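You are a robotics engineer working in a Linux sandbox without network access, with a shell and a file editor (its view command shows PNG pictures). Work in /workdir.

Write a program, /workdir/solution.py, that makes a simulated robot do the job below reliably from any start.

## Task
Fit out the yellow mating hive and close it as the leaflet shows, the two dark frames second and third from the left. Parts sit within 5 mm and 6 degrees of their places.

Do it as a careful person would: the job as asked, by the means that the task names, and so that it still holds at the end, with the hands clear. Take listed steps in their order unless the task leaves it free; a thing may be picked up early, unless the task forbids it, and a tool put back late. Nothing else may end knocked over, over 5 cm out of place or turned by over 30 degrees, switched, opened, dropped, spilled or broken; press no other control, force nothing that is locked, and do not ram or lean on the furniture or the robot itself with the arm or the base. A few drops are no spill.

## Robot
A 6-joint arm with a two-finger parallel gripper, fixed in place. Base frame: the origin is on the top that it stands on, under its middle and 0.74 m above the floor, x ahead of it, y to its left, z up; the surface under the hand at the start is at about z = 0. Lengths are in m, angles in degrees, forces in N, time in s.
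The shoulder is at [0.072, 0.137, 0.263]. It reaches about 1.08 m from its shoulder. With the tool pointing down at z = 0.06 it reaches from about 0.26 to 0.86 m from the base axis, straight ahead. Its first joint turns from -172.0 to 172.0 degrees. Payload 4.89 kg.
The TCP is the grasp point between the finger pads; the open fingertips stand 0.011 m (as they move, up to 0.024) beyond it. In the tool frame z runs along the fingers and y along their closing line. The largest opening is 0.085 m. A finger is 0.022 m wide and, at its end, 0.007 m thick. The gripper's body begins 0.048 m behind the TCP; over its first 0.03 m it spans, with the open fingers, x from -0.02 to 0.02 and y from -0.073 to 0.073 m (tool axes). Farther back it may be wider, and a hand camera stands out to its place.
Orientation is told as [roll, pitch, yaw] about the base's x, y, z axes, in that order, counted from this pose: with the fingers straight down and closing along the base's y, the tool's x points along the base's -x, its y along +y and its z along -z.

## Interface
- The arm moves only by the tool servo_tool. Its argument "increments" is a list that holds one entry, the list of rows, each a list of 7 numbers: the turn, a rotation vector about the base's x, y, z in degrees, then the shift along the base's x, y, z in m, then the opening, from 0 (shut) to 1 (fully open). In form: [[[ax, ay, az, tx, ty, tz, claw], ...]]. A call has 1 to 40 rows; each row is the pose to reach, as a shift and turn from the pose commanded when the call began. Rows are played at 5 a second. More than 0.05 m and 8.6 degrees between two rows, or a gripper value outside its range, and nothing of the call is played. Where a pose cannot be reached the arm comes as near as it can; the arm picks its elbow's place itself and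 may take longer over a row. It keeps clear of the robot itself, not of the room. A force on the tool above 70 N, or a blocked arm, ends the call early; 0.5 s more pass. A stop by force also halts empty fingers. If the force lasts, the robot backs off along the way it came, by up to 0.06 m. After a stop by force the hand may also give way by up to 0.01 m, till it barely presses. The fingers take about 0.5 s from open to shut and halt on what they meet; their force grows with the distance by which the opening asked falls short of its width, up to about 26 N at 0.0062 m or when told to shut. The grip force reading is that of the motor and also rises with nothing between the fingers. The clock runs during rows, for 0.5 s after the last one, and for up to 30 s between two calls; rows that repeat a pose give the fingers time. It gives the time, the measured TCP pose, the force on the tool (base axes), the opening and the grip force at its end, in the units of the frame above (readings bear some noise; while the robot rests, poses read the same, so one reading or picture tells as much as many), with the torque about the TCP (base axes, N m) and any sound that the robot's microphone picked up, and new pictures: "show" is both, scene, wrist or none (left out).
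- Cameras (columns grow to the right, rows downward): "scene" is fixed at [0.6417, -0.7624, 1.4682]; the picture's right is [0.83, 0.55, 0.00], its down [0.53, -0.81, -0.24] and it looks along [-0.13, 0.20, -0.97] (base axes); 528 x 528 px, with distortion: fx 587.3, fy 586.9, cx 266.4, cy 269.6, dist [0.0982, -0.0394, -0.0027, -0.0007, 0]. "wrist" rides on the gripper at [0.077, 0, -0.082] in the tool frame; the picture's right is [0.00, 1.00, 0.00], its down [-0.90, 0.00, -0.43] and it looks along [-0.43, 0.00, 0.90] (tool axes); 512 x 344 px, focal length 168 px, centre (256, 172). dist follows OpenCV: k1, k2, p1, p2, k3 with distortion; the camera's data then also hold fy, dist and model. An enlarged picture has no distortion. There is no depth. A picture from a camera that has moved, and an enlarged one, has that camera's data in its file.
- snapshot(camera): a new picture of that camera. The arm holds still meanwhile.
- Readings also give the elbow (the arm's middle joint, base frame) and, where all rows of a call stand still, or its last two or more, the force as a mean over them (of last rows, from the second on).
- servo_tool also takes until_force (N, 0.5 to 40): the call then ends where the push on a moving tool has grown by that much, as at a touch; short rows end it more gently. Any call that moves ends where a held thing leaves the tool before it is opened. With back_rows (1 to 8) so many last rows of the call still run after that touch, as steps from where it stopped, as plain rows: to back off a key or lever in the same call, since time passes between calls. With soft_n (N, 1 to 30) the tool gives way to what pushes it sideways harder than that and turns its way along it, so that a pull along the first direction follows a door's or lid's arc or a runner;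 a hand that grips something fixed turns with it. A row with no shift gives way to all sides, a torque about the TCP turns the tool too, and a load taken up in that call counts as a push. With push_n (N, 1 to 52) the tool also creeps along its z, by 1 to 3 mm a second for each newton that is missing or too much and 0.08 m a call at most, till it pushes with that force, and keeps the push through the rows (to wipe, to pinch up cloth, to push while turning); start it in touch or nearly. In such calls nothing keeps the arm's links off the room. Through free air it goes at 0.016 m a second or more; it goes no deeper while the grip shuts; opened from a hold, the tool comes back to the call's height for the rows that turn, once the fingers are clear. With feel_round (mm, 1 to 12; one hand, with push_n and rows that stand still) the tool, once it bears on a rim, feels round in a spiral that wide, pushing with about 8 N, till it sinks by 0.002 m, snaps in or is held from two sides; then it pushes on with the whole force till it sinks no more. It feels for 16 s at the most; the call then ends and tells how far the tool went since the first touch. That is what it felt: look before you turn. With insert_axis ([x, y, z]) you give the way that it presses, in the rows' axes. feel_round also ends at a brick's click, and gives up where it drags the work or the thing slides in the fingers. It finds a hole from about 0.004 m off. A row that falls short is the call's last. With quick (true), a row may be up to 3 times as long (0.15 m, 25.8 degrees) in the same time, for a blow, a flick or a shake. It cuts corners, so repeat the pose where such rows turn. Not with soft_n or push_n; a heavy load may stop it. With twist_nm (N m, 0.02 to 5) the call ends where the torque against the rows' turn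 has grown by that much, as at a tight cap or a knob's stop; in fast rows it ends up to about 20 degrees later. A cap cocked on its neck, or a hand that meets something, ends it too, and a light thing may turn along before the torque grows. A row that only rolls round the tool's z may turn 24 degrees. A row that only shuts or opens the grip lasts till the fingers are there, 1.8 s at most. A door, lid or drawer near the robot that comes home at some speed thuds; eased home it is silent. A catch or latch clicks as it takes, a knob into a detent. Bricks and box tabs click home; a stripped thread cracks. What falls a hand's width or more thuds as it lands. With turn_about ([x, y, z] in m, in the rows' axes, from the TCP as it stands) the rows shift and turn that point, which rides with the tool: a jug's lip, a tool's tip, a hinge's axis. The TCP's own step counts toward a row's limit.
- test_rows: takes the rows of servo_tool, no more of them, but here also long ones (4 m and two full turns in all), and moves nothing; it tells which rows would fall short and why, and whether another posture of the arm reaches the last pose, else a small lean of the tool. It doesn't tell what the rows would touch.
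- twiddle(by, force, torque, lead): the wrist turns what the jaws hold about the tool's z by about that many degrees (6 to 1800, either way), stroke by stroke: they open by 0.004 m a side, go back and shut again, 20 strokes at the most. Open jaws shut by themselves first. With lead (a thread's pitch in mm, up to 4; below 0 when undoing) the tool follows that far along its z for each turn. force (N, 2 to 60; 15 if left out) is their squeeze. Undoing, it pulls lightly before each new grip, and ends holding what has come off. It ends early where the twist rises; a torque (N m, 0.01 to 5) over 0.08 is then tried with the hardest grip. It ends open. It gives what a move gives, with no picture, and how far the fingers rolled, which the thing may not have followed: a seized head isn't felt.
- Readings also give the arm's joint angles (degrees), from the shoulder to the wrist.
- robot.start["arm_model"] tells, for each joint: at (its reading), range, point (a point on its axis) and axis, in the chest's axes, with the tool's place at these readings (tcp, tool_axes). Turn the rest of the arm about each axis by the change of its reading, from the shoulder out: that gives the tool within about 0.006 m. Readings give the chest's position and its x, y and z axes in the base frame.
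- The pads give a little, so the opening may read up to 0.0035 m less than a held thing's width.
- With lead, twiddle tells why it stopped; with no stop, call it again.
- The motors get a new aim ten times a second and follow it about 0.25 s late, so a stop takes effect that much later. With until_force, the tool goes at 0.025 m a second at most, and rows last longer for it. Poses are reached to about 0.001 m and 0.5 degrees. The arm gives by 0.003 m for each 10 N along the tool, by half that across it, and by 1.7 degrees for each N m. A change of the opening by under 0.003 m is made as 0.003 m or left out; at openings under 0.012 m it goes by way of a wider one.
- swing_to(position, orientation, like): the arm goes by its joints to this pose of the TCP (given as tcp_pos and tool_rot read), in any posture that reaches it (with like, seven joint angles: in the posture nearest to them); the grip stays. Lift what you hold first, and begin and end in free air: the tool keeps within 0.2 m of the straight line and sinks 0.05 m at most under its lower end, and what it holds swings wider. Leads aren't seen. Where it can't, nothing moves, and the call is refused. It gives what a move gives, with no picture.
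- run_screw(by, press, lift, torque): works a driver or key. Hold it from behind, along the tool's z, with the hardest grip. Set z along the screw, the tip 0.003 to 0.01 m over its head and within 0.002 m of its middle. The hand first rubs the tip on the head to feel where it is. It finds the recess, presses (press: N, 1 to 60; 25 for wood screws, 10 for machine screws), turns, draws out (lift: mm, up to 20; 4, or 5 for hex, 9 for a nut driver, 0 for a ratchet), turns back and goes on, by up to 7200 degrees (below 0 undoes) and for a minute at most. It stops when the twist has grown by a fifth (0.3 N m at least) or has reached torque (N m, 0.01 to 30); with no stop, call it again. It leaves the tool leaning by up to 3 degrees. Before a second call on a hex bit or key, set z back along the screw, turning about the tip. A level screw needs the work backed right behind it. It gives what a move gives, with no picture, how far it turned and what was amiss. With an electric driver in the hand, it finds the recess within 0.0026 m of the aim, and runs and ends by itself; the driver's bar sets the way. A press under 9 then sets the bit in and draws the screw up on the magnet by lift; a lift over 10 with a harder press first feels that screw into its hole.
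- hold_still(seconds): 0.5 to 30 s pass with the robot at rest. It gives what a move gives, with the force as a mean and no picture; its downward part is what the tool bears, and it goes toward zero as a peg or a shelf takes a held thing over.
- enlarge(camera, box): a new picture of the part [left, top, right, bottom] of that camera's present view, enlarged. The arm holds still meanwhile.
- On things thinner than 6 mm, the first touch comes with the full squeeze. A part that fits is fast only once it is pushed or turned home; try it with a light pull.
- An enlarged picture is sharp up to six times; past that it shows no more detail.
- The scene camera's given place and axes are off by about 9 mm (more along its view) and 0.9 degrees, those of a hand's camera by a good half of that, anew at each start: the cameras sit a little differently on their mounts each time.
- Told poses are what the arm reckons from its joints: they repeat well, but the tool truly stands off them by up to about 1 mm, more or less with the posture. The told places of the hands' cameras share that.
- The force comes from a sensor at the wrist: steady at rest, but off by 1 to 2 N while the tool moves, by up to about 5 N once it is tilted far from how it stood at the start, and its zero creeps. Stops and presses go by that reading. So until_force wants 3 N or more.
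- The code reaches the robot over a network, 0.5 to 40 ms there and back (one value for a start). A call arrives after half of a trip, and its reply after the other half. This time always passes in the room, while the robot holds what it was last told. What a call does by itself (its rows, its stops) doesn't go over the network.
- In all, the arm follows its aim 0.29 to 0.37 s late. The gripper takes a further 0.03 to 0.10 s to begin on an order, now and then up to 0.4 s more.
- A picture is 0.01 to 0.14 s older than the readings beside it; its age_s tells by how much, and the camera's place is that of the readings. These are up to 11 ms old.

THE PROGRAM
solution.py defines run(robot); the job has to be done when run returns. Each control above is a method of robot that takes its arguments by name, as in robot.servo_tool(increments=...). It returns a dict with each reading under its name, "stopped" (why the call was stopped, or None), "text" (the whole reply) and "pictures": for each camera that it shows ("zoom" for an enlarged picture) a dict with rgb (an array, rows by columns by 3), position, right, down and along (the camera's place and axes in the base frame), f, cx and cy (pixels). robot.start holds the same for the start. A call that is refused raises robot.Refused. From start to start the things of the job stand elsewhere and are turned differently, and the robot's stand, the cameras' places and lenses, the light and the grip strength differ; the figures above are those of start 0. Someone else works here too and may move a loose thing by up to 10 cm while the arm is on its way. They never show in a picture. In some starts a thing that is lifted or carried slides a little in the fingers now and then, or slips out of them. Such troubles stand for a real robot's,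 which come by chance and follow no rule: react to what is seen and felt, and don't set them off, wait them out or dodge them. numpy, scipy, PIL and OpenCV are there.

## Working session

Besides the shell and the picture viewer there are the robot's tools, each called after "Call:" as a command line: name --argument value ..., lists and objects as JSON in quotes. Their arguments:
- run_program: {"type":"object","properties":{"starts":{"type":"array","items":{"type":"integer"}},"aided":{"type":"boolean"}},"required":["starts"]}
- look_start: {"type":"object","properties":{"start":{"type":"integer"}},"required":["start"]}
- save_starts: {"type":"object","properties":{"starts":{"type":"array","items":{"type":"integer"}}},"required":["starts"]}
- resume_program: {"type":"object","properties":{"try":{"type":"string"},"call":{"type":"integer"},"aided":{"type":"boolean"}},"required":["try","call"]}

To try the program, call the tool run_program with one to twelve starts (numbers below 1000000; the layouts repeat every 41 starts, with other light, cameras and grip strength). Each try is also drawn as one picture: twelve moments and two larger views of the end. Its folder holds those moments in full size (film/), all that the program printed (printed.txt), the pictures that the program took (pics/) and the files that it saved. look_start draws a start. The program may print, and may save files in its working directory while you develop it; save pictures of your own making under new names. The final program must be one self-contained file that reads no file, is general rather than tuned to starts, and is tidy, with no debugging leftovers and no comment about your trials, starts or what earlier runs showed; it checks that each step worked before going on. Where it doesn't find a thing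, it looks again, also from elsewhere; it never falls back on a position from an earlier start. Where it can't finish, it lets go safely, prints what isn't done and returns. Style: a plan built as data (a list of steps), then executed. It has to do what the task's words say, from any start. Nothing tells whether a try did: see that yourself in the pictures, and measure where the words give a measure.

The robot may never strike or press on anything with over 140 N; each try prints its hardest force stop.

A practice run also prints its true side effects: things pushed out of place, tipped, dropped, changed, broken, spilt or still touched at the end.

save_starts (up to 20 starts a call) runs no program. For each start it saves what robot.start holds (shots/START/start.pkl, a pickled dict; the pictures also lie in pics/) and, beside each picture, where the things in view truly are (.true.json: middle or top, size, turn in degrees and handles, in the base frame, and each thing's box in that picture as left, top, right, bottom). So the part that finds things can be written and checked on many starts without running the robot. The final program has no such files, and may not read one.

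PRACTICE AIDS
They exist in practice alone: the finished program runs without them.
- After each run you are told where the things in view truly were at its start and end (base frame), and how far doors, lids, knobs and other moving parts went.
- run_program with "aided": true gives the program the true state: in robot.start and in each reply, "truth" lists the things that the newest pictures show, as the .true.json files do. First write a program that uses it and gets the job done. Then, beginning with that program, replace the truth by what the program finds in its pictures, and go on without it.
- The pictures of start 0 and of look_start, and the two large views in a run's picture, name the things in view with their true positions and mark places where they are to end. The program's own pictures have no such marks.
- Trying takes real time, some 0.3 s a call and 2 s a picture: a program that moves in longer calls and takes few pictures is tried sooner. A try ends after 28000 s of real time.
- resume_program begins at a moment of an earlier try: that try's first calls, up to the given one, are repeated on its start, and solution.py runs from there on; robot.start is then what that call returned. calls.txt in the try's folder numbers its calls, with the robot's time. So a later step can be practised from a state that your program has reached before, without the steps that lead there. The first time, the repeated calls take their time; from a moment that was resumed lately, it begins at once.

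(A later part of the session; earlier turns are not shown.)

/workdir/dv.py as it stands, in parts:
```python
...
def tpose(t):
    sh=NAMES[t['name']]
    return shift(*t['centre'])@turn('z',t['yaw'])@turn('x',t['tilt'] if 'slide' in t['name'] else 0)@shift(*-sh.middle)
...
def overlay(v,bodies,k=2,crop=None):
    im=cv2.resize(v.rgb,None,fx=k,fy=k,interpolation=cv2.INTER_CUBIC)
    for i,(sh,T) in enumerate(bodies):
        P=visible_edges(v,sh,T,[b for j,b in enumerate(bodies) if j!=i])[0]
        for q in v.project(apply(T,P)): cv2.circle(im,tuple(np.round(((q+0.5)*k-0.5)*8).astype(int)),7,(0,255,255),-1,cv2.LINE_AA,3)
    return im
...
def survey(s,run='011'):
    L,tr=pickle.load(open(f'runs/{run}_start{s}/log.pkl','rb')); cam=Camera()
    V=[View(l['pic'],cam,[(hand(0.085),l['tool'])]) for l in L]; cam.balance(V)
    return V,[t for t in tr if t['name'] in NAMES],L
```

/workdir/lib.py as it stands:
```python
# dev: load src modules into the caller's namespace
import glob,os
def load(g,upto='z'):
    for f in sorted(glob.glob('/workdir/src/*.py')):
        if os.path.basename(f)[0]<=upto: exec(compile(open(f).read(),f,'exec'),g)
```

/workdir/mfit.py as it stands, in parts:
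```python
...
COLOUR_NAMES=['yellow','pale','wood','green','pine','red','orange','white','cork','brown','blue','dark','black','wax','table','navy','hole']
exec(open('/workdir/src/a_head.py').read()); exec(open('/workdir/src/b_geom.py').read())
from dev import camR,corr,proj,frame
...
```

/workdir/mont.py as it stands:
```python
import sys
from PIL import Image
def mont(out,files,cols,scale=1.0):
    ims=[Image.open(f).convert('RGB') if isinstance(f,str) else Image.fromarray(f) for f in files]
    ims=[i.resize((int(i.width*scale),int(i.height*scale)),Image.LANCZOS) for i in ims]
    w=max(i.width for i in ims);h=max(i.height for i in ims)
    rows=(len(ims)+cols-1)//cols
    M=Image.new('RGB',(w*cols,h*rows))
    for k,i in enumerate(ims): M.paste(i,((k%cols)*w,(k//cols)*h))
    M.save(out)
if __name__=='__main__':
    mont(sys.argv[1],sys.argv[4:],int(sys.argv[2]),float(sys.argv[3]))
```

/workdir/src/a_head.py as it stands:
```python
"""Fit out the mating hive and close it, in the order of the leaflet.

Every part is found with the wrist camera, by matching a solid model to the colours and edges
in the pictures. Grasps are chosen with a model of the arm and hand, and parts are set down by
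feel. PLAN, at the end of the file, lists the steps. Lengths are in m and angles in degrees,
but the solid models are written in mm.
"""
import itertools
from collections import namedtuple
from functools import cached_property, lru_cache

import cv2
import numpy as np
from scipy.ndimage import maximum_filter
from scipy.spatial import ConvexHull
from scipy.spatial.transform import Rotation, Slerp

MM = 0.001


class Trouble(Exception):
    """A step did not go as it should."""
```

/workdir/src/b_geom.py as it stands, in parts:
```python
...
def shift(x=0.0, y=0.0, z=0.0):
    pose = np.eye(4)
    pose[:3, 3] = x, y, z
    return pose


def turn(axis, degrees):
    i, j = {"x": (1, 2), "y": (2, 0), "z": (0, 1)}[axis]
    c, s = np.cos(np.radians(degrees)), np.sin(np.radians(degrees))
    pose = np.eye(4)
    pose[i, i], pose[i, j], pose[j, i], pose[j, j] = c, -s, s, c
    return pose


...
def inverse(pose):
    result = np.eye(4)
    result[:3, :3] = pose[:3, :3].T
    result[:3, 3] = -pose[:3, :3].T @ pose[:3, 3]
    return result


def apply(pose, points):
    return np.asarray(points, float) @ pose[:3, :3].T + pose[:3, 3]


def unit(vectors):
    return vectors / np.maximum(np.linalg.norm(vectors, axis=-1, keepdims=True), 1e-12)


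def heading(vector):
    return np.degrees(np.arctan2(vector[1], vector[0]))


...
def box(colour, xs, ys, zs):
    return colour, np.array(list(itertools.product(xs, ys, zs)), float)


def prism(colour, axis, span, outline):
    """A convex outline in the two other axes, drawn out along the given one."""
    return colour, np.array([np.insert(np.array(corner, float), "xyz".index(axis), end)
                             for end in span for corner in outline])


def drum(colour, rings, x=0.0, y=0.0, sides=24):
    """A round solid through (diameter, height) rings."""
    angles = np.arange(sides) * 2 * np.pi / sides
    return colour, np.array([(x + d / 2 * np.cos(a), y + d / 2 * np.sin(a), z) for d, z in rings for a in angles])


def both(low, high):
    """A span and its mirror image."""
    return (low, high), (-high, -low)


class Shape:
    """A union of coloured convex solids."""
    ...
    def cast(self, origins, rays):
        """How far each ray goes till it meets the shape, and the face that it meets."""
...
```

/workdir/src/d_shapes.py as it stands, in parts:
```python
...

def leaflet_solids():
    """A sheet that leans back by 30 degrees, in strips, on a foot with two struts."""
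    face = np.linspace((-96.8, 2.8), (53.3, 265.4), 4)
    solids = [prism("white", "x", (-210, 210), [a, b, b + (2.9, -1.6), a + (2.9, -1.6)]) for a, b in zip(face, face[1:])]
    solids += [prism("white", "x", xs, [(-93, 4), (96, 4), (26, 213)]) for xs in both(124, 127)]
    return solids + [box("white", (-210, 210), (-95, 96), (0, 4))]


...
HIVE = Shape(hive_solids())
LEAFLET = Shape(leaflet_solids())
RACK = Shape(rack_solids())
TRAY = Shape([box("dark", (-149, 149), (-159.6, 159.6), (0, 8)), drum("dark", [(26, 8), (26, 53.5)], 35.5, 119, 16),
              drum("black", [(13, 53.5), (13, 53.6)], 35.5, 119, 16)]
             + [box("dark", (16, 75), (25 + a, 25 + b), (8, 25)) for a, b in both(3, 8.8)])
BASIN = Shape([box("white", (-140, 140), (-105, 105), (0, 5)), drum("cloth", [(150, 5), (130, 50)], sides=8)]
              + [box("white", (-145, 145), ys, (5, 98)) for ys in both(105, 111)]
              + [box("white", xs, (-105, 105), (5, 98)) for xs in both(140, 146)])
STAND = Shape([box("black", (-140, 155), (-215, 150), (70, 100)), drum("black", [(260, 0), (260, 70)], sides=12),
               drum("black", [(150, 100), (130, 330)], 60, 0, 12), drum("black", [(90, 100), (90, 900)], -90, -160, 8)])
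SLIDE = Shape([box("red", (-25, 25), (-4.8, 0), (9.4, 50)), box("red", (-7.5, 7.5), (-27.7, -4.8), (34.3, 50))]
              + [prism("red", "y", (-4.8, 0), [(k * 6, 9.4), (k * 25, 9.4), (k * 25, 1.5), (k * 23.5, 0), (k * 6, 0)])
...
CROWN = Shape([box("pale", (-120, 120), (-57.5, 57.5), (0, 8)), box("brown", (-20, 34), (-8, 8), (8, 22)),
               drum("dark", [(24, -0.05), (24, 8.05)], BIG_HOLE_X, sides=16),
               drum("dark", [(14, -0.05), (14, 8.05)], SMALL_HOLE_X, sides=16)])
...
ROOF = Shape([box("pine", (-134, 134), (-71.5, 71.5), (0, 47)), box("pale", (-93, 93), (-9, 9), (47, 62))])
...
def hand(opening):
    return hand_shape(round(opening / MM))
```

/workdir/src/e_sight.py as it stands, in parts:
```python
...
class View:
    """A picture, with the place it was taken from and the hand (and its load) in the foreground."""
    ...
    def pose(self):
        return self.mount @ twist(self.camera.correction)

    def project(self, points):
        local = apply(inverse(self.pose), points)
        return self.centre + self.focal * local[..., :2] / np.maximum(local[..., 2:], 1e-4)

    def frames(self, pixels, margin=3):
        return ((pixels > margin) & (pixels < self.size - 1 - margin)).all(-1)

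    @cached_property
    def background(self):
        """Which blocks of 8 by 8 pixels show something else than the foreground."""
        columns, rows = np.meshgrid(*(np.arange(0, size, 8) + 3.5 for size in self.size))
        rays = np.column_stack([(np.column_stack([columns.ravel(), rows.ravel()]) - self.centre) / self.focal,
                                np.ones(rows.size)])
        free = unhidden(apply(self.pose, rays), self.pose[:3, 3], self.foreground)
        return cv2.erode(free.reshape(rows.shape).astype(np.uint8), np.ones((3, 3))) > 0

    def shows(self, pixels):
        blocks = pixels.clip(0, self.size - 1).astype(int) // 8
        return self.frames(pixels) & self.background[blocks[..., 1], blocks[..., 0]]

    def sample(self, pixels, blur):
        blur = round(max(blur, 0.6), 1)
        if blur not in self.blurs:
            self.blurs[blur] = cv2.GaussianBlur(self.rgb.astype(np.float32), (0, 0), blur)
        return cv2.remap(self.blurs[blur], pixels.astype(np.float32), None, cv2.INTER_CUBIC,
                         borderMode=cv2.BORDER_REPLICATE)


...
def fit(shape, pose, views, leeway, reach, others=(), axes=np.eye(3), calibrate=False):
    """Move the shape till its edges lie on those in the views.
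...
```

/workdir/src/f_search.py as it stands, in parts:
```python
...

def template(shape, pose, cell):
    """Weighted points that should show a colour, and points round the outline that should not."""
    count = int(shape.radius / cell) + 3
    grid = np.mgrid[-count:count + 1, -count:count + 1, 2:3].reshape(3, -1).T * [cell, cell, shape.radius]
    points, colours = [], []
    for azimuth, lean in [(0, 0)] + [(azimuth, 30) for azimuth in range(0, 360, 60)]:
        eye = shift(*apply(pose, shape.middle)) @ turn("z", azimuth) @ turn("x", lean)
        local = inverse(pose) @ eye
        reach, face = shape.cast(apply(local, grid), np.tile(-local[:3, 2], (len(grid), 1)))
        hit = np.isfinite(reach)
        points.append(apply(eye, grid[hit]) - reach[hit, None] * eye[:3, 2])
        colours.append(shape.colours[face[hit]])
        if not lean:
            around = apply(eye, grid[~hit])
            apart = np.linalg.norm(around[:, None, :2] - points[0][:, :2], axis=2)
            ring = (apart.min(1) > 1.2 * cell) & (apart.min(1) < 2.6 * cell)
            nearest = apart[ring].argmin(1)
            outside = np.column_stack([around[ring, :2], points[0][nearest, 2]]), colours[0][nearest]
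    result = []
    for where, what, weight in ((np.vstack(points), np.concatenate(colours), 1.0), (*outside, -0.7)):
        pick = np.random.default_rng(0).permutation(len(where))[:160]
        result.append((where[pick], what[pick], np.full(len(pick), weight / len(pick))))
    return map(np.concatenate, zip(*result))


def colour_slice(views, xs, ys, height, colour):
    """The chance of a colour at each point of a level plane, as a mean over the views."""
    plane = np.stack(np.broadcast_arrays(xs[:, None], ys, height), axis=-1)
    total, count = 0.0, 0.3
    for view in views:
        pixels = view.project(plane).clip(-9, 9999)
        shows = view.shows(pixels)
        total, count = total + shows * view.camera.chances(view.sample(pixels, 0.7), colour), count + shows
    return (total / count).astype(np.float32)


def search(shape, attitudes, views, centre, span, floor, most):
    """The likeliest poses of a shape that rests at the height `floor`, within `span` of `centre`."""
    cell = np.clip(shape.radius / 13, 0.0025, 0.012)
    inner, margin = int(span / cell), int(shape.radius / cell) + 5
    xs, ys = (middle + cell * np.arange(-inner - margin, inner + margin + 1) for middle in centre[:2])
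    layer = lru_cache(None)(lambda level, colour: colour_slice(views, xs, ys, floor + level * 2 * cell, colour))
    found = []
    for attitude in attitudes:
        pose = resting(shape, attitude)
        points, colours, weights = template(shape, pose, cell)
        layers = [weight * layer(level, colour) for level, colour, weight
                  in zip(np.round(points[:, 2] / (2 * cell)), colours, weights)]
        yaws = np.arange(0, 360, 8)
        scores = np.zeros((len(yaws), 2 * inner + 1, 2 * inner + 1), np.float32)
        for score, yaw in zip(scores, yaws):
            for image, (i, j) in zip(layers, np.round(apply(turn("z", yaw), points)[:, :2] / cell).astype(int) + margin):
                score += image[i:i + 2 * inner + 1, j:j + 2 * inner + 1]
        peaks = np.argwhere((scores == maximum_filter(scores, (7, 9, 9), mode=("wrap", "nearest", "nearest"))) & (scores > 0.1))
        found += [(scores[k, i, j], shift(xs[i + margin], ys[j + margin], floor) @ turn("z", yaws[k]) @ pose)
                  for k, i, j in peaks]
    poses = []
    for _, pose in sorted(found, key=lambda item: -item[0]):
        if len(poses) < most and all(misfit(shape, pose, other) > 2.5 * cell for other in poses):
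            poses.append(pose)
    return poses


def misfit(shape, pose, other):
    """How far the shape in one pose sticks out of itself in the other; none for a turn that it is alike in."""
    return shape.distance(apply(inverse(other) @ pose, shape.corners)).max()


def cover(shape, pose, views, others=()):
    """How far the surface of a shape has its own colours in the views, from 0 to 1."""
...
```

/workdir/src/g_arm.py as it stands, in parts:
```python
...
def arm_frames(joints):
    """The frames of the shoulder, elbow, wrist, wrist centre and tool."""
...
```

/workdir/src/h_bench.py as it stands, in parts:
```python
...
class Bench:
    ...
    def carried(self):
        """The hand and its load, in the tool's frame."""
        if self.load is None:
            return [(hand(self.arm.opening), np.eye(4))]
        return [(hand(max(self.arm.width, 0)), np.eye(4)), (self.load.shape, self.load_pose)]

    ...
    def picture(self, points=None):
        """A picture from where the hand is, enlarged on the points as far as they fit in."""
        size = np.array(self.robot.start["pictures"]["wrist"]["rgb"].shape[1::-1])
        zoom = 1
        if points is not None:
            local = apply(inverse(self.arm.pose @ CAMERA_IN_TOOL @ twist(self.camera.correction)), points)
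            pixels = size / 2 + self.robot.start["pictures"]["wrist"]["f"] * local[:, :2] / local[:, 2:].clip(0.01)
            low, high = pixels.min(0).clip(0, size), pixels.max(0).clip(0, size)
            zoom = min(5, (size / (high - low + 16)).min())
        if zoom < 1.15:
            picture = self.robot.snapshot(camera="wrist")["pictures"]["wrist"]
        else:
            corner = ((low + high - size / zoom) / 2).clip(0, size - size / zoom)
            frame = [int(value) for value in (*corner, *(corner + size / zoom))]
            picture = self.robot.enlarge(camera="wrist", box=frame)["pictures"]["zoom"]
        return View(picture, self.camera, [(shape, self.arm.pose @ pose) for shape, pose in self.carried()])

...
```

View /workdir/tmp/a.png

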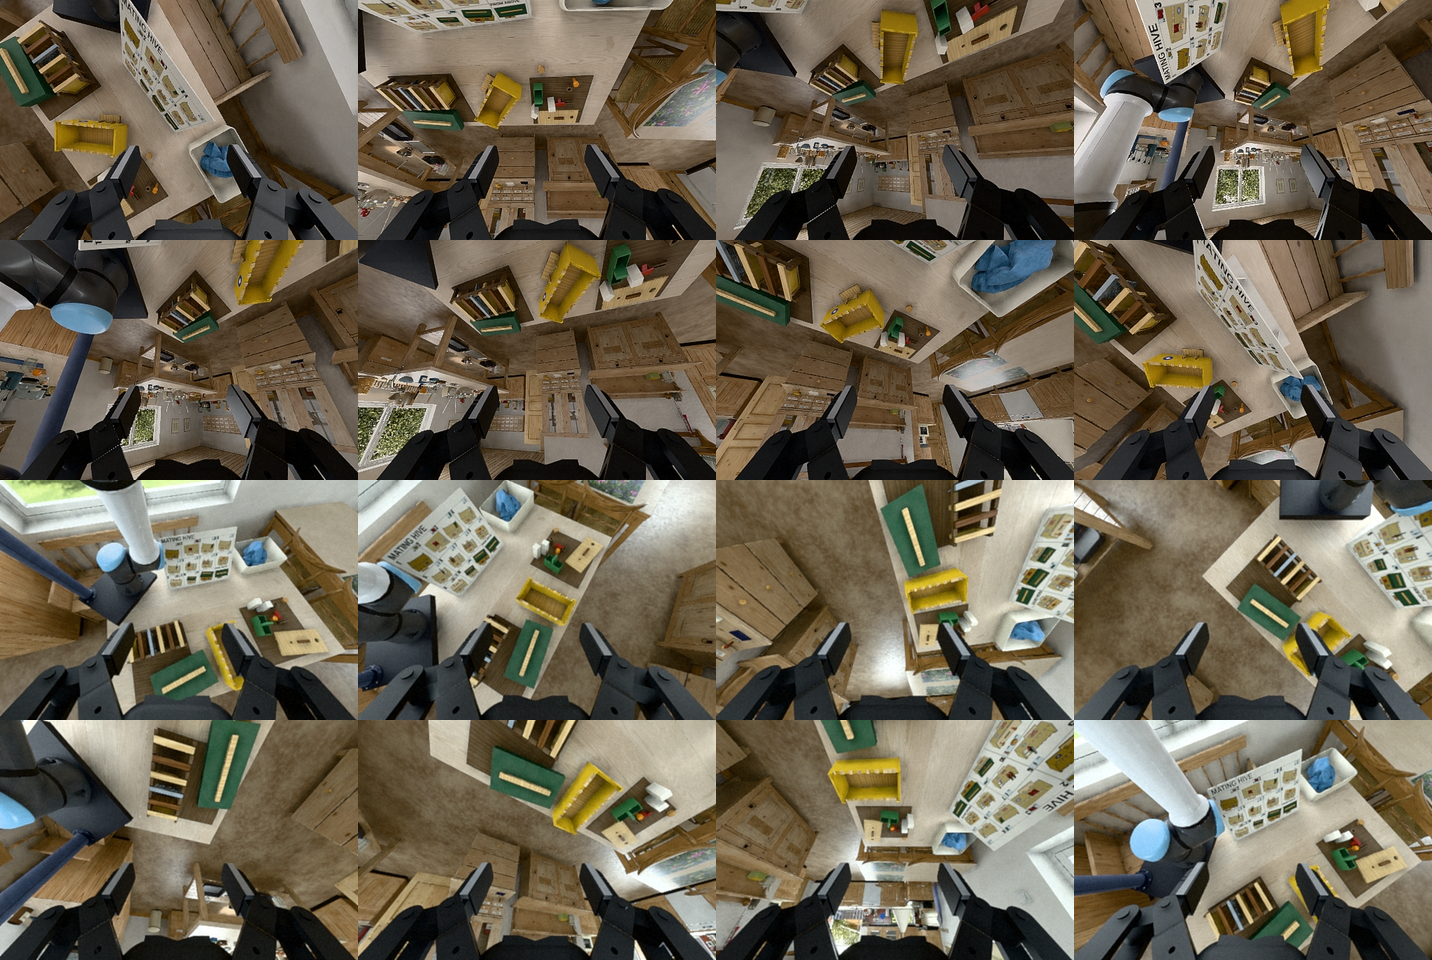

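```bash
cd /workdir && python - <<'E'
s=open('src/d_shapes.py').read()
s=s.replace('''SLIDE = Shape(''','''UPPER_LIMB = Shape([drum("white", [(120, -490), (120, 65)], 0, 138, 8), box("black", (-60, 60), (0, 205), (-485, -365))])
SLIDE = Shape(''')
open('src/d_shapes.py','w').write(s)
s=open('src/h_bench.py').read()
s=s.replace('''        return View(picture, self.camera, [(shape, self.arm.pose @ pose) for shape, pose in self.carried()])''','''        robot = [(STAND, np.eye(4)), (UPPER_LIMB, arm_frames(self.arm.joints)[1])]
        return View(picture, self.camera, [(shape, self.arm.pose @ pose) for shape, pose in self.carried()] + robot)''')
open('src/h_bench.py','w').write(s)
s=open('dv.py').read()
s=s.replace("[(hand(0.085),l['tool'])]","[(hand(0.085),l['tool']),(STAND,np.eye(4)),(UPPER_LIMB,arm_frames(l['q'])[1])]")
open('dv.py','w').write(s)
E
cat > t6.py <<'E'
from dv import *
I=np.eye(4)
for s in (0,1,10,13,15,18,20,24):
    W,tr,L=survey(s); cam=W[0].camera
    TP={t['name']:tpose(t) for t in tr}
    print(s,end=' '); known=[]
    for nm,sh,key in (('hive',HIVE,'mating hive body'),('basin',BASIN,None),('leaf',LEAFLET,'mating hive leaflet'),('tray',TRAY,None),('roof',ROOF,'hive roof'),('crown',CROWN,'crown board')):
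        t0=time.time(); C=search(sh,[I],W,(0.5,0),0.65,0.008*(nm in('roof','crown')),6 if nm=='leaf' else 3); t1=time.time()
        M=[fit(sh,c,W,(20,20,1,.5,.5,8),0.02,known) for c in C]
        out=[]
        for c,m in zip(C,M):
            e='%d/%d'%(misfit(sh,c,TP[key])*1e3,misfit(sh,m.pose,TP[key])*1e3) if key in TP else '%d,%d,%d'%(*(m.pose[:2,3]*100),heading(m.pose[:3,0]))
            out.append('%s q%d c%d'%(e,m.quality*100,cover(sh,m.pose,W,known)*100))
        m=max(M,key=lambda m:m.quality)
        if nm=='hive':
            m=fit(sh,m.pose,W,(20,20,.1,.1,.1,8),0.015,calibrate=True); out.append('cal q%d %s %s'%(m.quality*100,(cam.correction[:3]*1e3).round(1),np.degrees(cam.correction[3:]).round(1)))
        if nm!='tray': known.append((sh,m.pose))
        print('\n  ',nm,'%.1f %.1f'%(t1-t0,time.time()-t1),' | '.join(out),end='')
    print()
E
python t6.py
```

```text
0 
   hive 0.5 1.7 30/30 q25 c69 | 18/10 q29 c74 | 209/214 q4 c17 | cal q46 [6.5 1.2 4.4] [-0.2  0.   0.3]
   basin 0.4 0.5 89,6,0 q34 c64 | 90,6,179 q33 c64 | 91,5,-86 q17 c58
   leaf 0.6 0.9 15/2 q60 c71 | 458/465 q12 c50 | 97/95 q25 c61 | 429/431 q15 c48 | 455/457 q12 c70 | 462/468 q15 c51
   tray 0.3 0.3 77,-42,0 q38 c47 | 77,-42,-179 q36 c46 | 76,-42,-89 q20 c47
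   roof 0.3 0.2 17/2 q48 c66 | 125/132 q8 c28 | 128/153 q17 c41
   crown 0.4 0.3 2/2 q59 c90 | 113/123 q20 c52 | 127/131 q18 c43
1 
   hive 0.5 2.0 16/9 q33 c65 | 48/46 q21 c61 | 420/430 q4 c9 | cal q36 [-0.9 -2.4  1.6] [-0.2 -0.5  0.5]
   basin 0.5 0.4 57,60,46 q29 c65 | 60,61,138 q15 c64 | 42,41,-127 q11 c58
   leaf 0.6 0.9 86/83 q28 c71 | 91/100 q18 c59 | 95/97 q18 c66 | 195/189 q14 c69 | 331/328 q9 c53 | 451/467 q8 c69
   tray 0.4 0.5 83,-34,-49 q12 c69 | 39,-26,46 q38 c40 | 87,18,46 q40 c34
   roof 0.4 0.4 12/4 q39 c58 | 125/130 q16 c35 | 127/127 q8 c33
   crown 0.4 0.4 10/4 q49 c65 | 359/350 q2 c62 | 351/350 q13 c64
10 
   hive 0.5 1.9 13/6 q23 c59 | 47/38 q12 c51 | 412/421 q2 c23 | cal q41 [-0.2 -1.8 -5.3] [ 0.2 -0.5  0.2]
   basin 0.4 0.4 58,60,45 q30 c66 | 60,63,-132 q18 c71 | 59,64,-16 q10 c67
   leaf 0.6 0.9 30,31,46 q63 c61 | 37,47,-136 q16 c61 | 30,31,-133 q19 c52 | 34,61,132 q9 c64 | 42,56,110 q8 c61 | 37,42,72 q11 c64
   tray 0.4 0.4 56,-60,-48 q12 c83 | 85,18,134 q26 c39 | 58,-59,-131 q12 c84
   roof 0.4 0.4 13/2 q54 c75 | 120/131 q15 c40 | 121/136 q12 c39
   crown 0.4 0.3 11/1 q50 c80 | 116/127 q12 c38 | 97/89 q10 c39
13 
   hive 0.6 2.0 42/38 q26 c68 | 6/1 q37 c73 | 406/422 q4 c26 | cal q39 [0.4 0.3 1.2] [ 0.  -0.  -0.3]
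   basin 0.5 0.4 61,65,169 q12 c60 | 62,64,9 q15 c63 | 62,63,48 q30 c64
   leaf 0.7 0.8 4,61,49 q9 c65 | 33,34,-137 q24 c55 | 43,61,95 q10 c71 | 0,65,-144 q11 c64 | 34,65,173 q11 c80 | 31,33,43 q46 c57
   tray 0.4 0.5 77,-38,-44 q22 c76 | 79,-37,-134 q20 c77 | 77,-38,135 q21 c77
   roof 0.4 0.4 4/1 q68 c77 | 119/136 q8 c43 | 111/126 q20 c44
   crown 0.4 0.3 8/14 q42 c85 | 1033/1017 q16 c52 | 120/126 q16 c46
15 
   hive 0.5 2.1 11/4 q28 c67 | 39/37 q20 c64 | 276/282 q4 c31 | cal q36 [ 1.6 -3.1  7.1] [-0.1  0.1  0. ]
   basin 0.5 0.4 58,65,-12 q14 c61 | 0,45,-51 q9 c48 | 58,66,47 q35 c64
   leaf 0.7 0.8 41,60,95 q10 c71 | 33,62,166 q9 c72 | 28,35,40 q49 c52 | 0,54,117 q13 c58 | 40,60,-89 q14 c67 | 29,52,105 q14 c68
   tray 0.4 0.4 66,-42,134 q24 c71 | 72,-36,135 q25 c70 | 70,-38,-45 q25 c71
   roof 0.4 0.4 11/1 q65 c80 | 124/125 q19 c44 | 130/126 q18 c45
   crown 0.4 0.3 9/1 q59 c89 | 311/311 q8 c63 | 284/270 q4 c65
18 
   hive 0.6 2.0 9/5 q33 c70 | 39/32 q28 c72 | 647/646 q6 c27 | cal q39 [ 1.7  1.4 -2.7] [-0.   0.5 -0.1]
   basin 0.5 0.5 54,56,45 q34 c65 | 55,60,-40 q14 c63 | 38,40,-132 q13 c56
   leaf 0.7 1.1 182/175 q9 c56 | 105/91 q20 c62 | 149/143 q18 c61 | 61/42 q16 c61 | 93/89 q25 c66 | 171/191 q17 c57
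   tray 0.4 0.5 91,-24,-46 q16 c76 | 92,-23,137 q14 c77 | 81,14,45 q41 c33
   roof 0.4 0.4 19/3 q46 c60 | 116/130 q10 c35 | 133/154 q9 c31
   crown 0.4 0.4 9/2 q47 c78 | 117/128 q17 c49 | 119/128 q17 c56
20 
   hive 0.6 2.6 28/2 q29 c69 | 30/36 q23 c67 | 74/70 q5 c49 | cal q31 [0.8 0.5 3.4] [ 0.1 -0.2 -0.1]
   basin 0.5 0.5 58,60,44 q33 c63 | 61,60,129 q11 c61 | 59,63,-47 q15 c63
   leaf 0.7 1.1 17/3 q43 c72 | 443/470 q16 c48 | 173/167 q9 c59 | 80/76 q14 c64 | 121/111 q8 c63 | 202/199 q11 c59
   tray 0.4 0.5 82,-35,-44 q15 c82 | 83,-34,-132 q13 c83 | 82,-34,48 q13 c82
   roof 0.4 0.4 12/4 q35 c56 | 121/131 q7 c33 | 132/133 q11 c33
   crown 0.4 0.4 23/4 q39 c65 | 261/253 q5 c64 | 323/315 q4 c56
24 
   hive 0.6 2.1 6/3 q39 c70 | 351/353 q4 c35 | 676/684 q7 c28 | cal q47 [ 3.6 -1.6 -3.9] [-0.4 -0.2  0. ]
   basin 0.5 0.4 59,65,-169 q15 c65 | 58,66,-8 q14 c61 | 58,66,47 q33 c64
   leaf 0.7 0.8 29,55,111 q16 c69 | 33,56,55 q14 c69 | 27,65,159 q15 c75 | 42,65,105 q12 c70 | 31,51,48 q23 c65 | 0,63,38 q15 c68
   tray 0.4 0.4 48,-60,-50 q14 c81 | 55,-54,-133 q18 c82 | 47,-62,-135 q16 c80
   roof 0.4 0.3 10/3 q63 c79 | 132/127 q21 c37 | 118/125 q12 c45
   crown 0.5 0.3 9/1 q59 c89 | 120/126 q16 c36 | 118/127 q15 c53
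```

```bash
cd /workdir && python - <<'E'
s=open('src/f_search.py').read()
a=s.index('def template'); b=s.index('def colour_slice')
s=s[:a]+'''def template(shape, pose, cell):
    """Weighted points that should show a colour, and points round the outline that should not."""
    count = int(shape.radius / cell) + 3
    grid = np.mgrid[-count:count + 1, -count:count + 1, 2:3].reshape(3, -1).T * [cell, cell, shape.radius]
    eyes = [shift(*apply(pose, shape.middle)) @ turn("z", azimuth) @ turn("x", lean)
            for azimuth, lean in [(0, 0)] + [(azimuth, 30) for azimuth in range(0, 360, 60)]]
    surface = []
    for eye in eyes:
        local = inverse(pose) @ eye
        reach, face = shape.cast(apply(local, grid), np.tile(-local[:3, 2], (len(grid), 1)))
        hit = np.isfinite(reach)
        surface.append(np.column_stack([apply(eye, grid[hit]) - reach[hit, None] * eye[:3, 2], shape.colours[face[hit]]]))
    top, around = surface[0], apply(eyes[0], grid)[:, :2]
    apart = np.linalg.norm(around[:, None] - top[:, :2], axis=2)
    ring = (apart.min(1) > 1.2 * cell) & (apart.min(1) < 2.6 * cell)
    outside = np.column_stack([around[ring], top[apart[ring].argmin(1), 2:]])
    inside = top[apart[ring].min(0) < 3.7 * cell]
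    groups = [np.random.default_rng(0).permutation(group)[:120] for group in (np.vstack(surface), inside, outside)]
    weights = [np.full(len(group), weight / len(group)) for group, weight in zip(groups, (0.5, 0.5, -1.0))]
    return np.vstack(groups)[:, :3], np.vstack(groups)[:, 3].astype(int), np.concatenate(weights)


'''+s[b:]
s=s.replace("(scores > 0.1)","(scores > 0.06)")
open('src/f_search.py','w').write(s)
s=open('src/d_shapes.py').read()
s=s.replace('''def leaflet_solids():
    """A sheet that leans back by 30 degrees, in strips, on a foot with two struts."""
    face = np.linspace((-96.8, 2.8), (53.3, 265.4), 4)
    solids = [prism("white", "x", (-210, 210), [a, b, b + (2.9, -1.6), a + (2.9, -1.6)]) for a, b in zip(face, face[1:])]
    solids += [prism("white", "x", xs, [(-93, 4), (96, 4), (26, 213)]) for xs in both(124, 127)]
    return solids + [box("white", (-210, 210), (-95, 96), (0, 4))]
''','''def sheet_solids():
    """The leaflet's sheet, in strips; it leans back by 30 degrees."""
    face = np.linspace((-96.8, 2.8), (53.3, 265.4), 4)
    return [prism("white", "x", (-210, 210), [a, b, b + (2.9, -1.6), a + (2.9, -1.6)]) for a, b in zip(face, face[1:])]
''')
s=s.replace('''LEAFLET = Shape(leaflet_solids())
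''','''SHEET = Shape(sheet_solids())
LEAFLET = Shape(sheet_solids() + [box("white", (-210, 210), (-95, 96), (0, 4))]
                + [prism("white", "x", xs, [(-93, 4), (96, 4), (26, 213)]) for xs in both(124, 127)])
''')
open('src/d_shapes.py','w').write(s)
E
cat > t6.py <<'E'
from dv import *
I=np.eye(4)
for s in (0,1,10,13,15,18,20,24):
    W,tr,L=survey(s); cam=W[0].camera
    TP={t['name']:tpose(t) for t in tr}
    print(s,end=' '); known=[]; P={}
    for nm,sh,key,near in (('hive',HIVE,'mating hive body',None),('basin',BASIN,None,None),('leaf',SHEET,'mating hive leaflet',None),('roof',ROOF,'hive roof',None),('crown',CROWN,'crown board',None),('tray',TRAY,None,'crown'),('rack',RACK,None,'roof')):
        t0=time.time(); C=search(sh,[I],W,(0.5,0) if near is None else P[near][:2,3],0.65 if near is None else 0.22,0.008*(nm in('roof','crown')),5 if nm=='leaf' else 3); t1=time.time()
        M=[fit(sh,c,W,(20,20,1,.5,.5,8),0.02,known) for c in C]
        out=[]
        for c,m in zip(C,M):
            e='%d'%(misfit(sh,m.pose,TP[key])*1e3) if key in TP else '%d,%d,%d'%(*(m.pose[:2,3]*100),heading(m.pose[:3,0]))
            out.append('%s q%d'%(e,m.quality*100))
        m=max(M,key=lambda m:m.quality); P[nm]=m.pose
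        if nm=='hive':
            m=fit(sh,m.pose,W,(20,20,.1,.1,.1,8),0.015,calibrate=True)
        if nm!='tray': known.append((sh,m.pose))
        print('\n  ' if nm in('leaf','tray') else '  ',nm,' | '.join(out),end='')
    print()
E
python t6.py
```

```text
0    hive 30 q25 | 11 q28 | 215 q4   basin 89,6,-179 q34 | 91,5,-85 q17 | 35,3,1 q12
   leaf 2 q52 | 246 q16 | 166 q24 | 610 q9 | 622 q11   roof 2 q49 | 89 q17 | 76 q14   crown 2 q59 | 309 q24 | 130 q18
   tray 77,-42,0 q41 | 77,-42,-179 q39 | 76,-42,90 q25   rack 13,-50,174 q31 | 2,-42,91 q14 | -2,-63,-46 q7
1    hive 9 q32 | 46 q15 | 68 q8   basin 57,60,46 q29 | 60,61,138 q15 | 26,24,46 q11
   leaf 234 q30 | 394 q8 | 90 q21 | 151 q11 | 355 q10   roof 4 q39 | 130 q15 | 107 q6   crown 4 q49 | 350 q13 | 290 q10
   tray 87,18,47 q47 | 87,18,-132 q41 | 87,19,135 q28   rack 32,-20,47 q52 | 46,-33,-133 q22 | 32,-35,141 q17
10    hive 409 q2 | 429 q2 | 7 q23   basin 58,60,45 q30 | 59,64,-16 q10 | 58,64,135 q26
   leaf 30,31,46 q62 | 22,23,46 q28 | 52,53,43 q19 | 49,58,-136 q13 | 24,27,-166 q15   roof 2 q54 | 135 q12 | 128 q18   crown 1 q50 | 127 q12 | 126 q18
   tray 84,18,-135 q45 | 85,18,134 q26 | 84,18,45 q49   rack 46,-32,-132 q20 | 73,-42,-39 q12 | 60,-57,135 q8
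13    hive 38 q26 | 29 q13 | 428 q4   basin 6,44,-49 q8 | 61,64,177 q13 | 10,46,-137 q11
   leaf 31,32,42 q48 | 39,40,44 q30 | 116,9,-156 q12 | -8,60,104 q11 | 17,27,128 q14   roof 3 q68 | 125 q20 | 126 q19   crown 14 q40 | 1019 q15 | 369 q15
   tray 88,21,-135 q35 | 89,21,134 q30 | 88,21,-41 q21   rack 47,-29,-132 q21 | 35,-17,46 q47 | 37,-10,-33 q9
15    hive 4 q28 | 28 q13 | 271 q3   basin 1,47,-40 q7 | 20,32,119 q10 | 24,25,-48 q9
   leaf -8,58,92 q10 | 117,14,-158 q10 | 28,35,40 q50 | -3,65,66 q14 | 17,28,128 q14   roof 1 q65 | 125 q21 | 127 q18   crown 1 q59 | 321 q9 | 125 q15
   tray 84,25,-135 q38 | 84,25,45 q39 | 84,26,135 q35   rack 35,-5,-40 q12 | 34,-15,-132 q18 | 25,-6,47 q17
18    hive 328 q3 | 5 q33 | 331 q3   basin 54,56,44 q34 | 57,60,-63 q10 | 55,61,-8 q11
   leaf 422 q10 | 118 q25 | 66 q20 | 251 q24 | 200 q12   roof 3 q47 | 162 q13 | 132 q16   crown 2 q47 | 128 q17 | 308 q10
   tray 81,14,45 q51 | 81,14,-134 q37 | 81,14,138 q22   rack 41,-38,-136 q32 | 27,-39,139 q20 | 28,-25,44 q50
20    hive 2 q29 | 87 q5 | 36 q22   basin 58,60,-135 q33 | 61,61,-49 q12 | 59,64,-4 q9
   leaf 440 q6 | 2 q40 | 123 q6 | 242 q13 | 165 q16   roof 4 q35 | 164 q10 | 99 q8   crown 4 q39 | 253 q5 | 330 q8
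   tray 85,17,43 q52 | 85,17,-136 q40 | 85,17,132 q31   rack 45,-34,-136 q29 | 33,-21,44 q45 | 32,-37,140 q13
24    hive 3 q39 | 37 q27 | 343 q3   basin 0,42,161 q11 | 0,44,-129 q10 | 22,28,44 q10
   leaf 30,39,44 q48 | 21,35,24 q14 | 41,26,-133 q19 | 55,40,-132 q23 | -6,60,134 q11   roof 3 q63 | 127 q21 | 139 q16   crown 14 q44 | 126 q16 | 125 q13
   tray 82,24,-141 q45 | 82,24,38 q47 | 83,24,-50 q30   rack 33,-13,47 q44 | 46,-25,-132 q28 | 36,-3,-48 q13
```

```bash
cd /workdir && cat > t8.py <<'E'
from dv import *
ims=[]
for s in (18,):
    W,tr,L=survey(s); cam=W[0].camera
    T=[tpose(t) for t in tr if 'leaf' in t['name']][0]
    print(fit(SHEET,T,W,(20,20,1,.5,.5,8),0.02).quality)
    ims+=[overlay(v,[(SHEET,T)],1) for v in W]
    xs=np.arange(-0.1,0.9,0.003); ys=np.arange(-0.1,0.9,0.003)
    for z in (0.01,0.09,0.17,0.26): ims.append(np.repeat((colour_slice(W,xs,ys,z,1)*255).astype(np.uint8)[::-1,::-1,None],3,2))
mont('tmp/a.png',ims,4,0.7)
E
python t8.py
```

```text
0.39201998228659324
```

View /workdir/tmp/a.png

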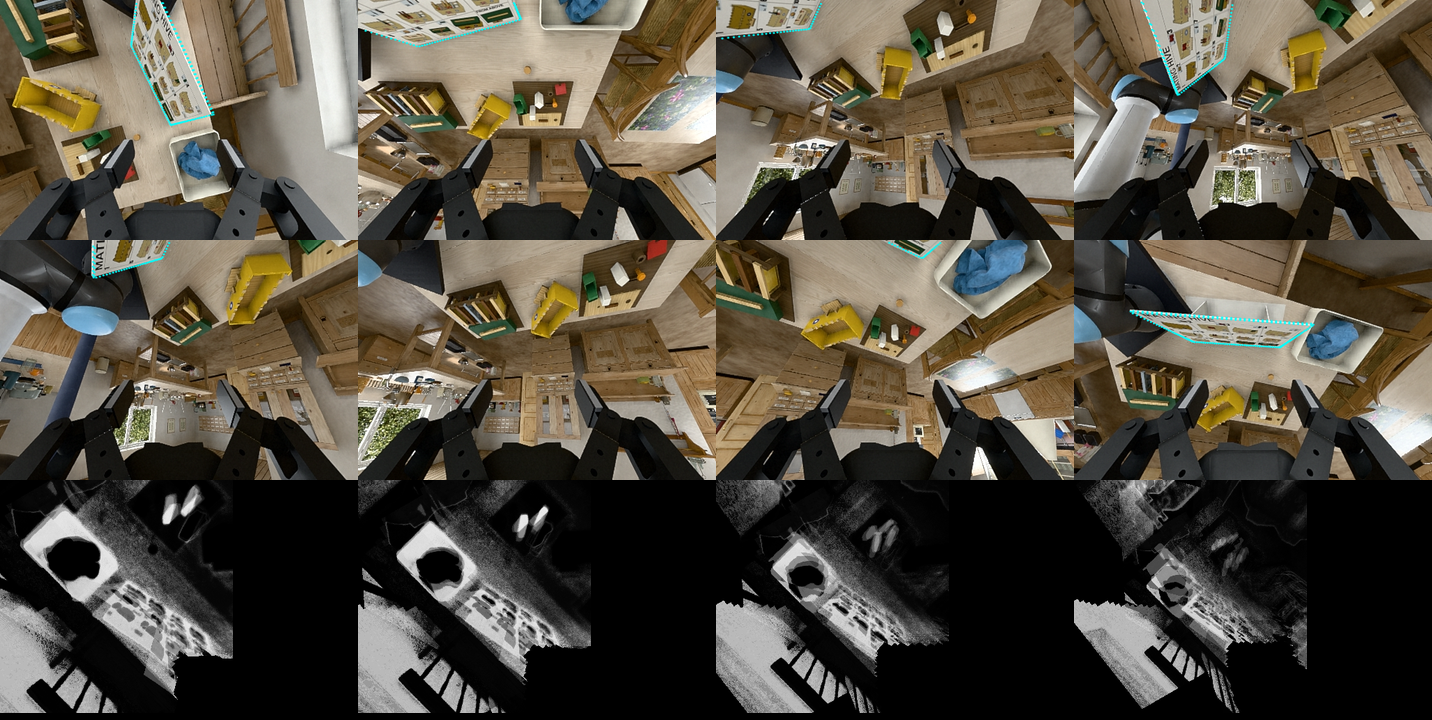

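```bash
cd /workdir && python - <<'E'
s=open('src/e_sight.py').read()
a=s.index('    @cached_property'); b=s.index('    def sample(self')
s=s[:a]+'''    @cached_property
    def free_range(self):
        """For blocks of 8 by 8 pixels: how far the view is free of the foreground."""
        columns, rows = np.meshgrid(*(np.arange(0, size, 8) + 3.5 for size in self.size))
        rays = unit(np.column_stack([(np.column_stack([columns.ravel(), rows.ravel()]) - self.centre) / self.focal,
                                     np.ones(rows.size)]))
        eyes = [(shape, inverse(pose) @ self.pose) for shape, pose in self.foreground]
        ranges = np.min([shape.cast(eye[:3, 3], rays @ eye[:3, :3].T)[0] for shape, eye in eyes], axis=0)
        return minimum_filter(ranges.reshape(rows.shape), 3)

    def shows(self, points, pixels):
        blocks = pixels.clip(0, self.size - 1).astype(int) // 8
        ranges = np.linalg.norm(points - self.mount[:3, 3], axis=-1)
        return self.frames(pixels) & (ranges < self.free_range[blocks[..., 1], blocks[..., 0]])

'''+s[b:]
open('src/e_sight.py','w').write(s)
s=open('src/f_search.py').read()
s=s.replace("view.shows(pixels)","view.shows(plane, pixels)").replace("total, count = 0.0, 0.3","total, count = 0.0, 0.8")
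open('src/f_search.py','w').write(s)
s=open('src/a_head.py').read()
s=s.replace("import maximum_filter","import maximum_filter, minimum_filter")
open('src/a_head.py','w').write(s)
E
python t6.py
```

```text
0    hive 30 q25 | 11 q28 | 215 q4   basin 89,6,-179 q34 | 91,5,-85 q17 | 31,4,0 q14
   leaf 2 q52 | 166 q24 | 246 q16 | 229 q16 | 610 q9   roof 2 q49 | 89 q17 | 76 q14   crown 2 q59 | 309 q24 | 122 q16
   tray 77,-42,0 q41 | 77,-42,-179 q39 | 76,-42,90 q25   rack 13,-50,174 q31 | 2,-42,91 q14 | 14,-33,-4 q47
1    hive 9 q32 | 46 q15 | 68 q8   basin 57,60,46 q29 | 60,61,138 q15 | 43,42,-127 q10
   leaf 238 q37 | 348 q11 | 394 q8 | 492 q14 | 403 q13   roof 4 q39 | 130 q15 | 107 q6   crown 4 q49 | 350 q13 | 290 q10
   tray 87,18,47 q47 | 87,18,-132 q41 | 87,19,135 q28   rack 32,-20,47 q52 | 46,-33,-133 q22 | 32,-35,141 q17
10    hive 409 q2 | 7 q23 | 321 q3   basin 58,60,45 q30 | 59,64,-16 q10 | 58,64,135 q26
   leaf 30,31,46 q62 | 36,38,46 q37 | 52,53,43 q19 | 49,58,-136 q13 | 39,40,-173 q15   roof 2 q54 | 135 q12 | 128 q18   crown 1 q50 | 127 q12 | 126 q18
   tray 84,18,-135 q45 | 85,18,134 q26 | 84,18,45 q49   rack 46,-32,-132 q20 | 73,-42,-39 q12 | 60,-57,135 q8
13    hive 38 q26 | 428 q4 | 29 q13   basin 7,45,-39 q9 | 61,64,177 q13 | 25,24,111 q9
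   leaf 31,32,42 q48 | 39,40,44 q30 | 35,11,-135 q18 | 116,9,-156 q12 | 27,26,106 q13   roof 3 q68 | 125 q20 | 126 q19   crown 14 q40 | 1019 q15 | 369 q15
   tray 88,21,-135 q35 | 89,21,134 q30 | 88,21,-41 q21   rack 47,-29,-132 q21 | 35,-17,46 q47 | 37,-10,-33 q9
15    hive 4 q28 | 28 q13 | 271 q3   basin 1,47,-40 q7 | 22,26,-62 q9 | 5,39,-66 q11
   leaf 28,35,40 q50 | -5,57,94 q13 | 117,14,-158 q10 | 15,28,129 q14 | -3,64,66 q14   roof 1 q65 | 125 q21 | 127 q18   crown 1 q59 | 321 q9 | 125 q15
   tray 84,25,-135 q38 | 84,25,45 q39 | 84,26,135 q35   rack 35,-5,-40 q12 | 34,-15,-132 q18 | 25,-6,47 q17
18    hive 328 q3 | 5 q33 | 331 q3   basin 54,56,44 q34 | 57,60,-63 q10 | 55,60,136 q18
   leaf 1 q50 | 251 q24 | 105 q30 | 418 q10 | 208 q12   roof 3 q47 | 162 q13 | 132 q16   crown 2 q47 | 128 q17 | 308 q10
   tray 81,14,45 q51 | 81,14,-134 q37 | 81,14,138 q22   rack 41,-38,-136 q32 | 27,-39,139 q20 | 28,-25,44 q50
20    hive 2 q29 | 87 q5 | 36 q22   basin 58,60,-135 q33 | 61,61,-49 q12 | 59,64,-4 q9
   leaf 243 q13 | 2 q41 | 64 q15 | 165 q16 | 312 q8   roof 4 q35 | 164 q10 | 99 q8   crown 4 q39 | 253 q5 | 330 q8
   tray 85,17,43 q52 | 85,17,-136 q40 | 85,17,132 q31   rack 45,-34,-136 q29 | 33,-21,44 q45 | 32,-37,140 q13
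24    hive 3 q39 | 37 q27 | 343 q3   basin 0,42,161 q11 | 0,44,-129 q10 | 22,28,44 q10
   leaf 30,39,44 q48 | 23,32,46 q31 | 19,39,46 q18 | 55,40,-132 q23 | 41,26,-133 q19   roof 3 q63 | 127 q21 | 139 q16   crown 14 q44 | 126 q16 | 352 q21
   tray 82,24,-141 q45 | 82,24,38 q47 | 83,24,-50 q30   rack 33,-13,47 q44 | 46,-25,-132 q28 | 36,-3,-48 q13
```

```bash
cd /workdir && cat > t9.py <<'E'
from dv import *
I=np.eye(4)
P=lambda x,y,a:shift(x/100,y/100)@turn('z',a)
G={0:dict(basin=P(89,6,0),tray=P(77,-42,0)),1:dict(basin=P(57,60,46),tray=P(87,18,47)),10:dict(basin=P(58,60,45),tray=P(84,18,45),leaf=P(30,31,46)),13:dict(basin=P(62,63,48),tray=P(88,21,45),leaf=P(31,32,42)),15:dict(basin=P(58,66,47),tray=P(84,25,45),leaf=P(28,35,40)),18:dict(basin=P(54,56,44),tray=P(81,14,45)),20:dict(basin=P(58,60,45),tray=P(85,17,43)),24:dict(basin=P(58,66,47),tray=P(82,24,38),leaf=P(30,39,44))}
D={}
for s in G:
    W,tr,L=survey(s); g=G[s]
    for t in tr:
        k={'mating hive body':'hive','mating hive leaflet':'leaf','hive roof':'roof','crown board':'crown'}.get(t['name'])
        if k: g[k]=tpose(t)
        if 'excl' in t['name']: g['rack']=shift(*t['centre'][:2])@turn('z',t['yaw'])@shift(0.0225)
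    D[s]=W
src=open('src/f_search.py').read()
for wts in ((1,0,-0.7),(1,0,-0.4),(0.7,0.3,-0.5),(0.5,0.5,-0.7),(0.7,0.3,-0.7)):
    exec(src.replace('(0.5, 0.5, -1.0)',str(wts)),globals()); print(wts)
    for nm,sh,near in (('hive',HIVE,None),('basin',BASIN,None),('leaf',SHEET,None),('roof',ROOF,None),('crown',CROWN,None),('tray',TRAY,'crown'),('rack',RACK,'roof')):
        out=[]
        for s,g in G.items():
            C=search(sh,[I],D[s],(0.5,0) if near is None else g[near][:2,3],0.65 if near is None else 0.22,0.008*(nm in('roof','crown')),25)
            e=[np.linalg.norm(apply(c,sh.middle)-apply(g[nm],sh.middle))+0.003*abs((heading(c[:3,0])-heading(g[nm][:3,0])+90)%180-90 if nm in('basin','roof','crown','tray') else (heading(c[:3,0])-heading(g[nm][:3,0])+180)%360-180) for c in C]
            ok=[i for i,x in enumerate(e) if x<0.055]
            out.append('%d'%ok[0] if ok else '-')
        print('  ',nm,' '.join(out),end='')
    print()
E
python t9.py
```

```text
(1, 0, -0.7)
   hive 1 0 0 1 0 0 0 0   basin 0 0 0 2 3 0 0 1   leaf - - 0 2 17 - - 10   roof 0 0 0 0 0 0 0 0   crown 0 0 0 0 0 0 0 0   tray 0 0 2 2 0 0 0 1   rack - 0 5 8 10 4 0 4
(1, 0, -0.4)
   hive 1 0 0 1 0 0 0 0   basin 0 1 0 - 2 0 0 2   leaf - - 1 15 15 - - 19   roof 0 0 0 0 0 0 0 0   crown 0 0 0 0 0 0 0 0   tray 3 4 10 3 0 7 6 6   rack - 0 4 9 9 5 5 4
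(0.7, 0.3, -0.5)
   hive 1 0 0 1 0 0 0 0   basin 0 0 0 1 1 0 0 0   leaf 6 6 0 6 9 0 - 4   roof 0 0 0 0 0 0 0 0   crown 0 0 0 0 0 0 0 0   tray 0 3 5 2 0 5 6 4   rack 11 0 5 7 6 6 4 5
(0.5, 0.5, -0.7)
   hive 1 0 0 - 0 0 0 0   basin 0 0 0 1 10 0 0 1   leaf 0 5 0 0 0 0 0 0   roof 0 0 0 0 0 0 0 0   crown 0 0 0 0 0 0 0 0   tray 0 0 0 0 0 0 0 0   rack 11 0 5 6 7 6 1 4
(0.7, 0.3, -0.7)
   hive 1 0 0 1 0 0 0 0   basin 0 0 0 1 5 0 0 0   leaf - 5 0 0 6 0 - 0   roof 0 0 0 0 0 0 0 0   crown 0 0 0 0 0 0 0 0   tray 0 0 1 1 0 0 0 0   rack 12 0 5 6 6 5 0 4
```

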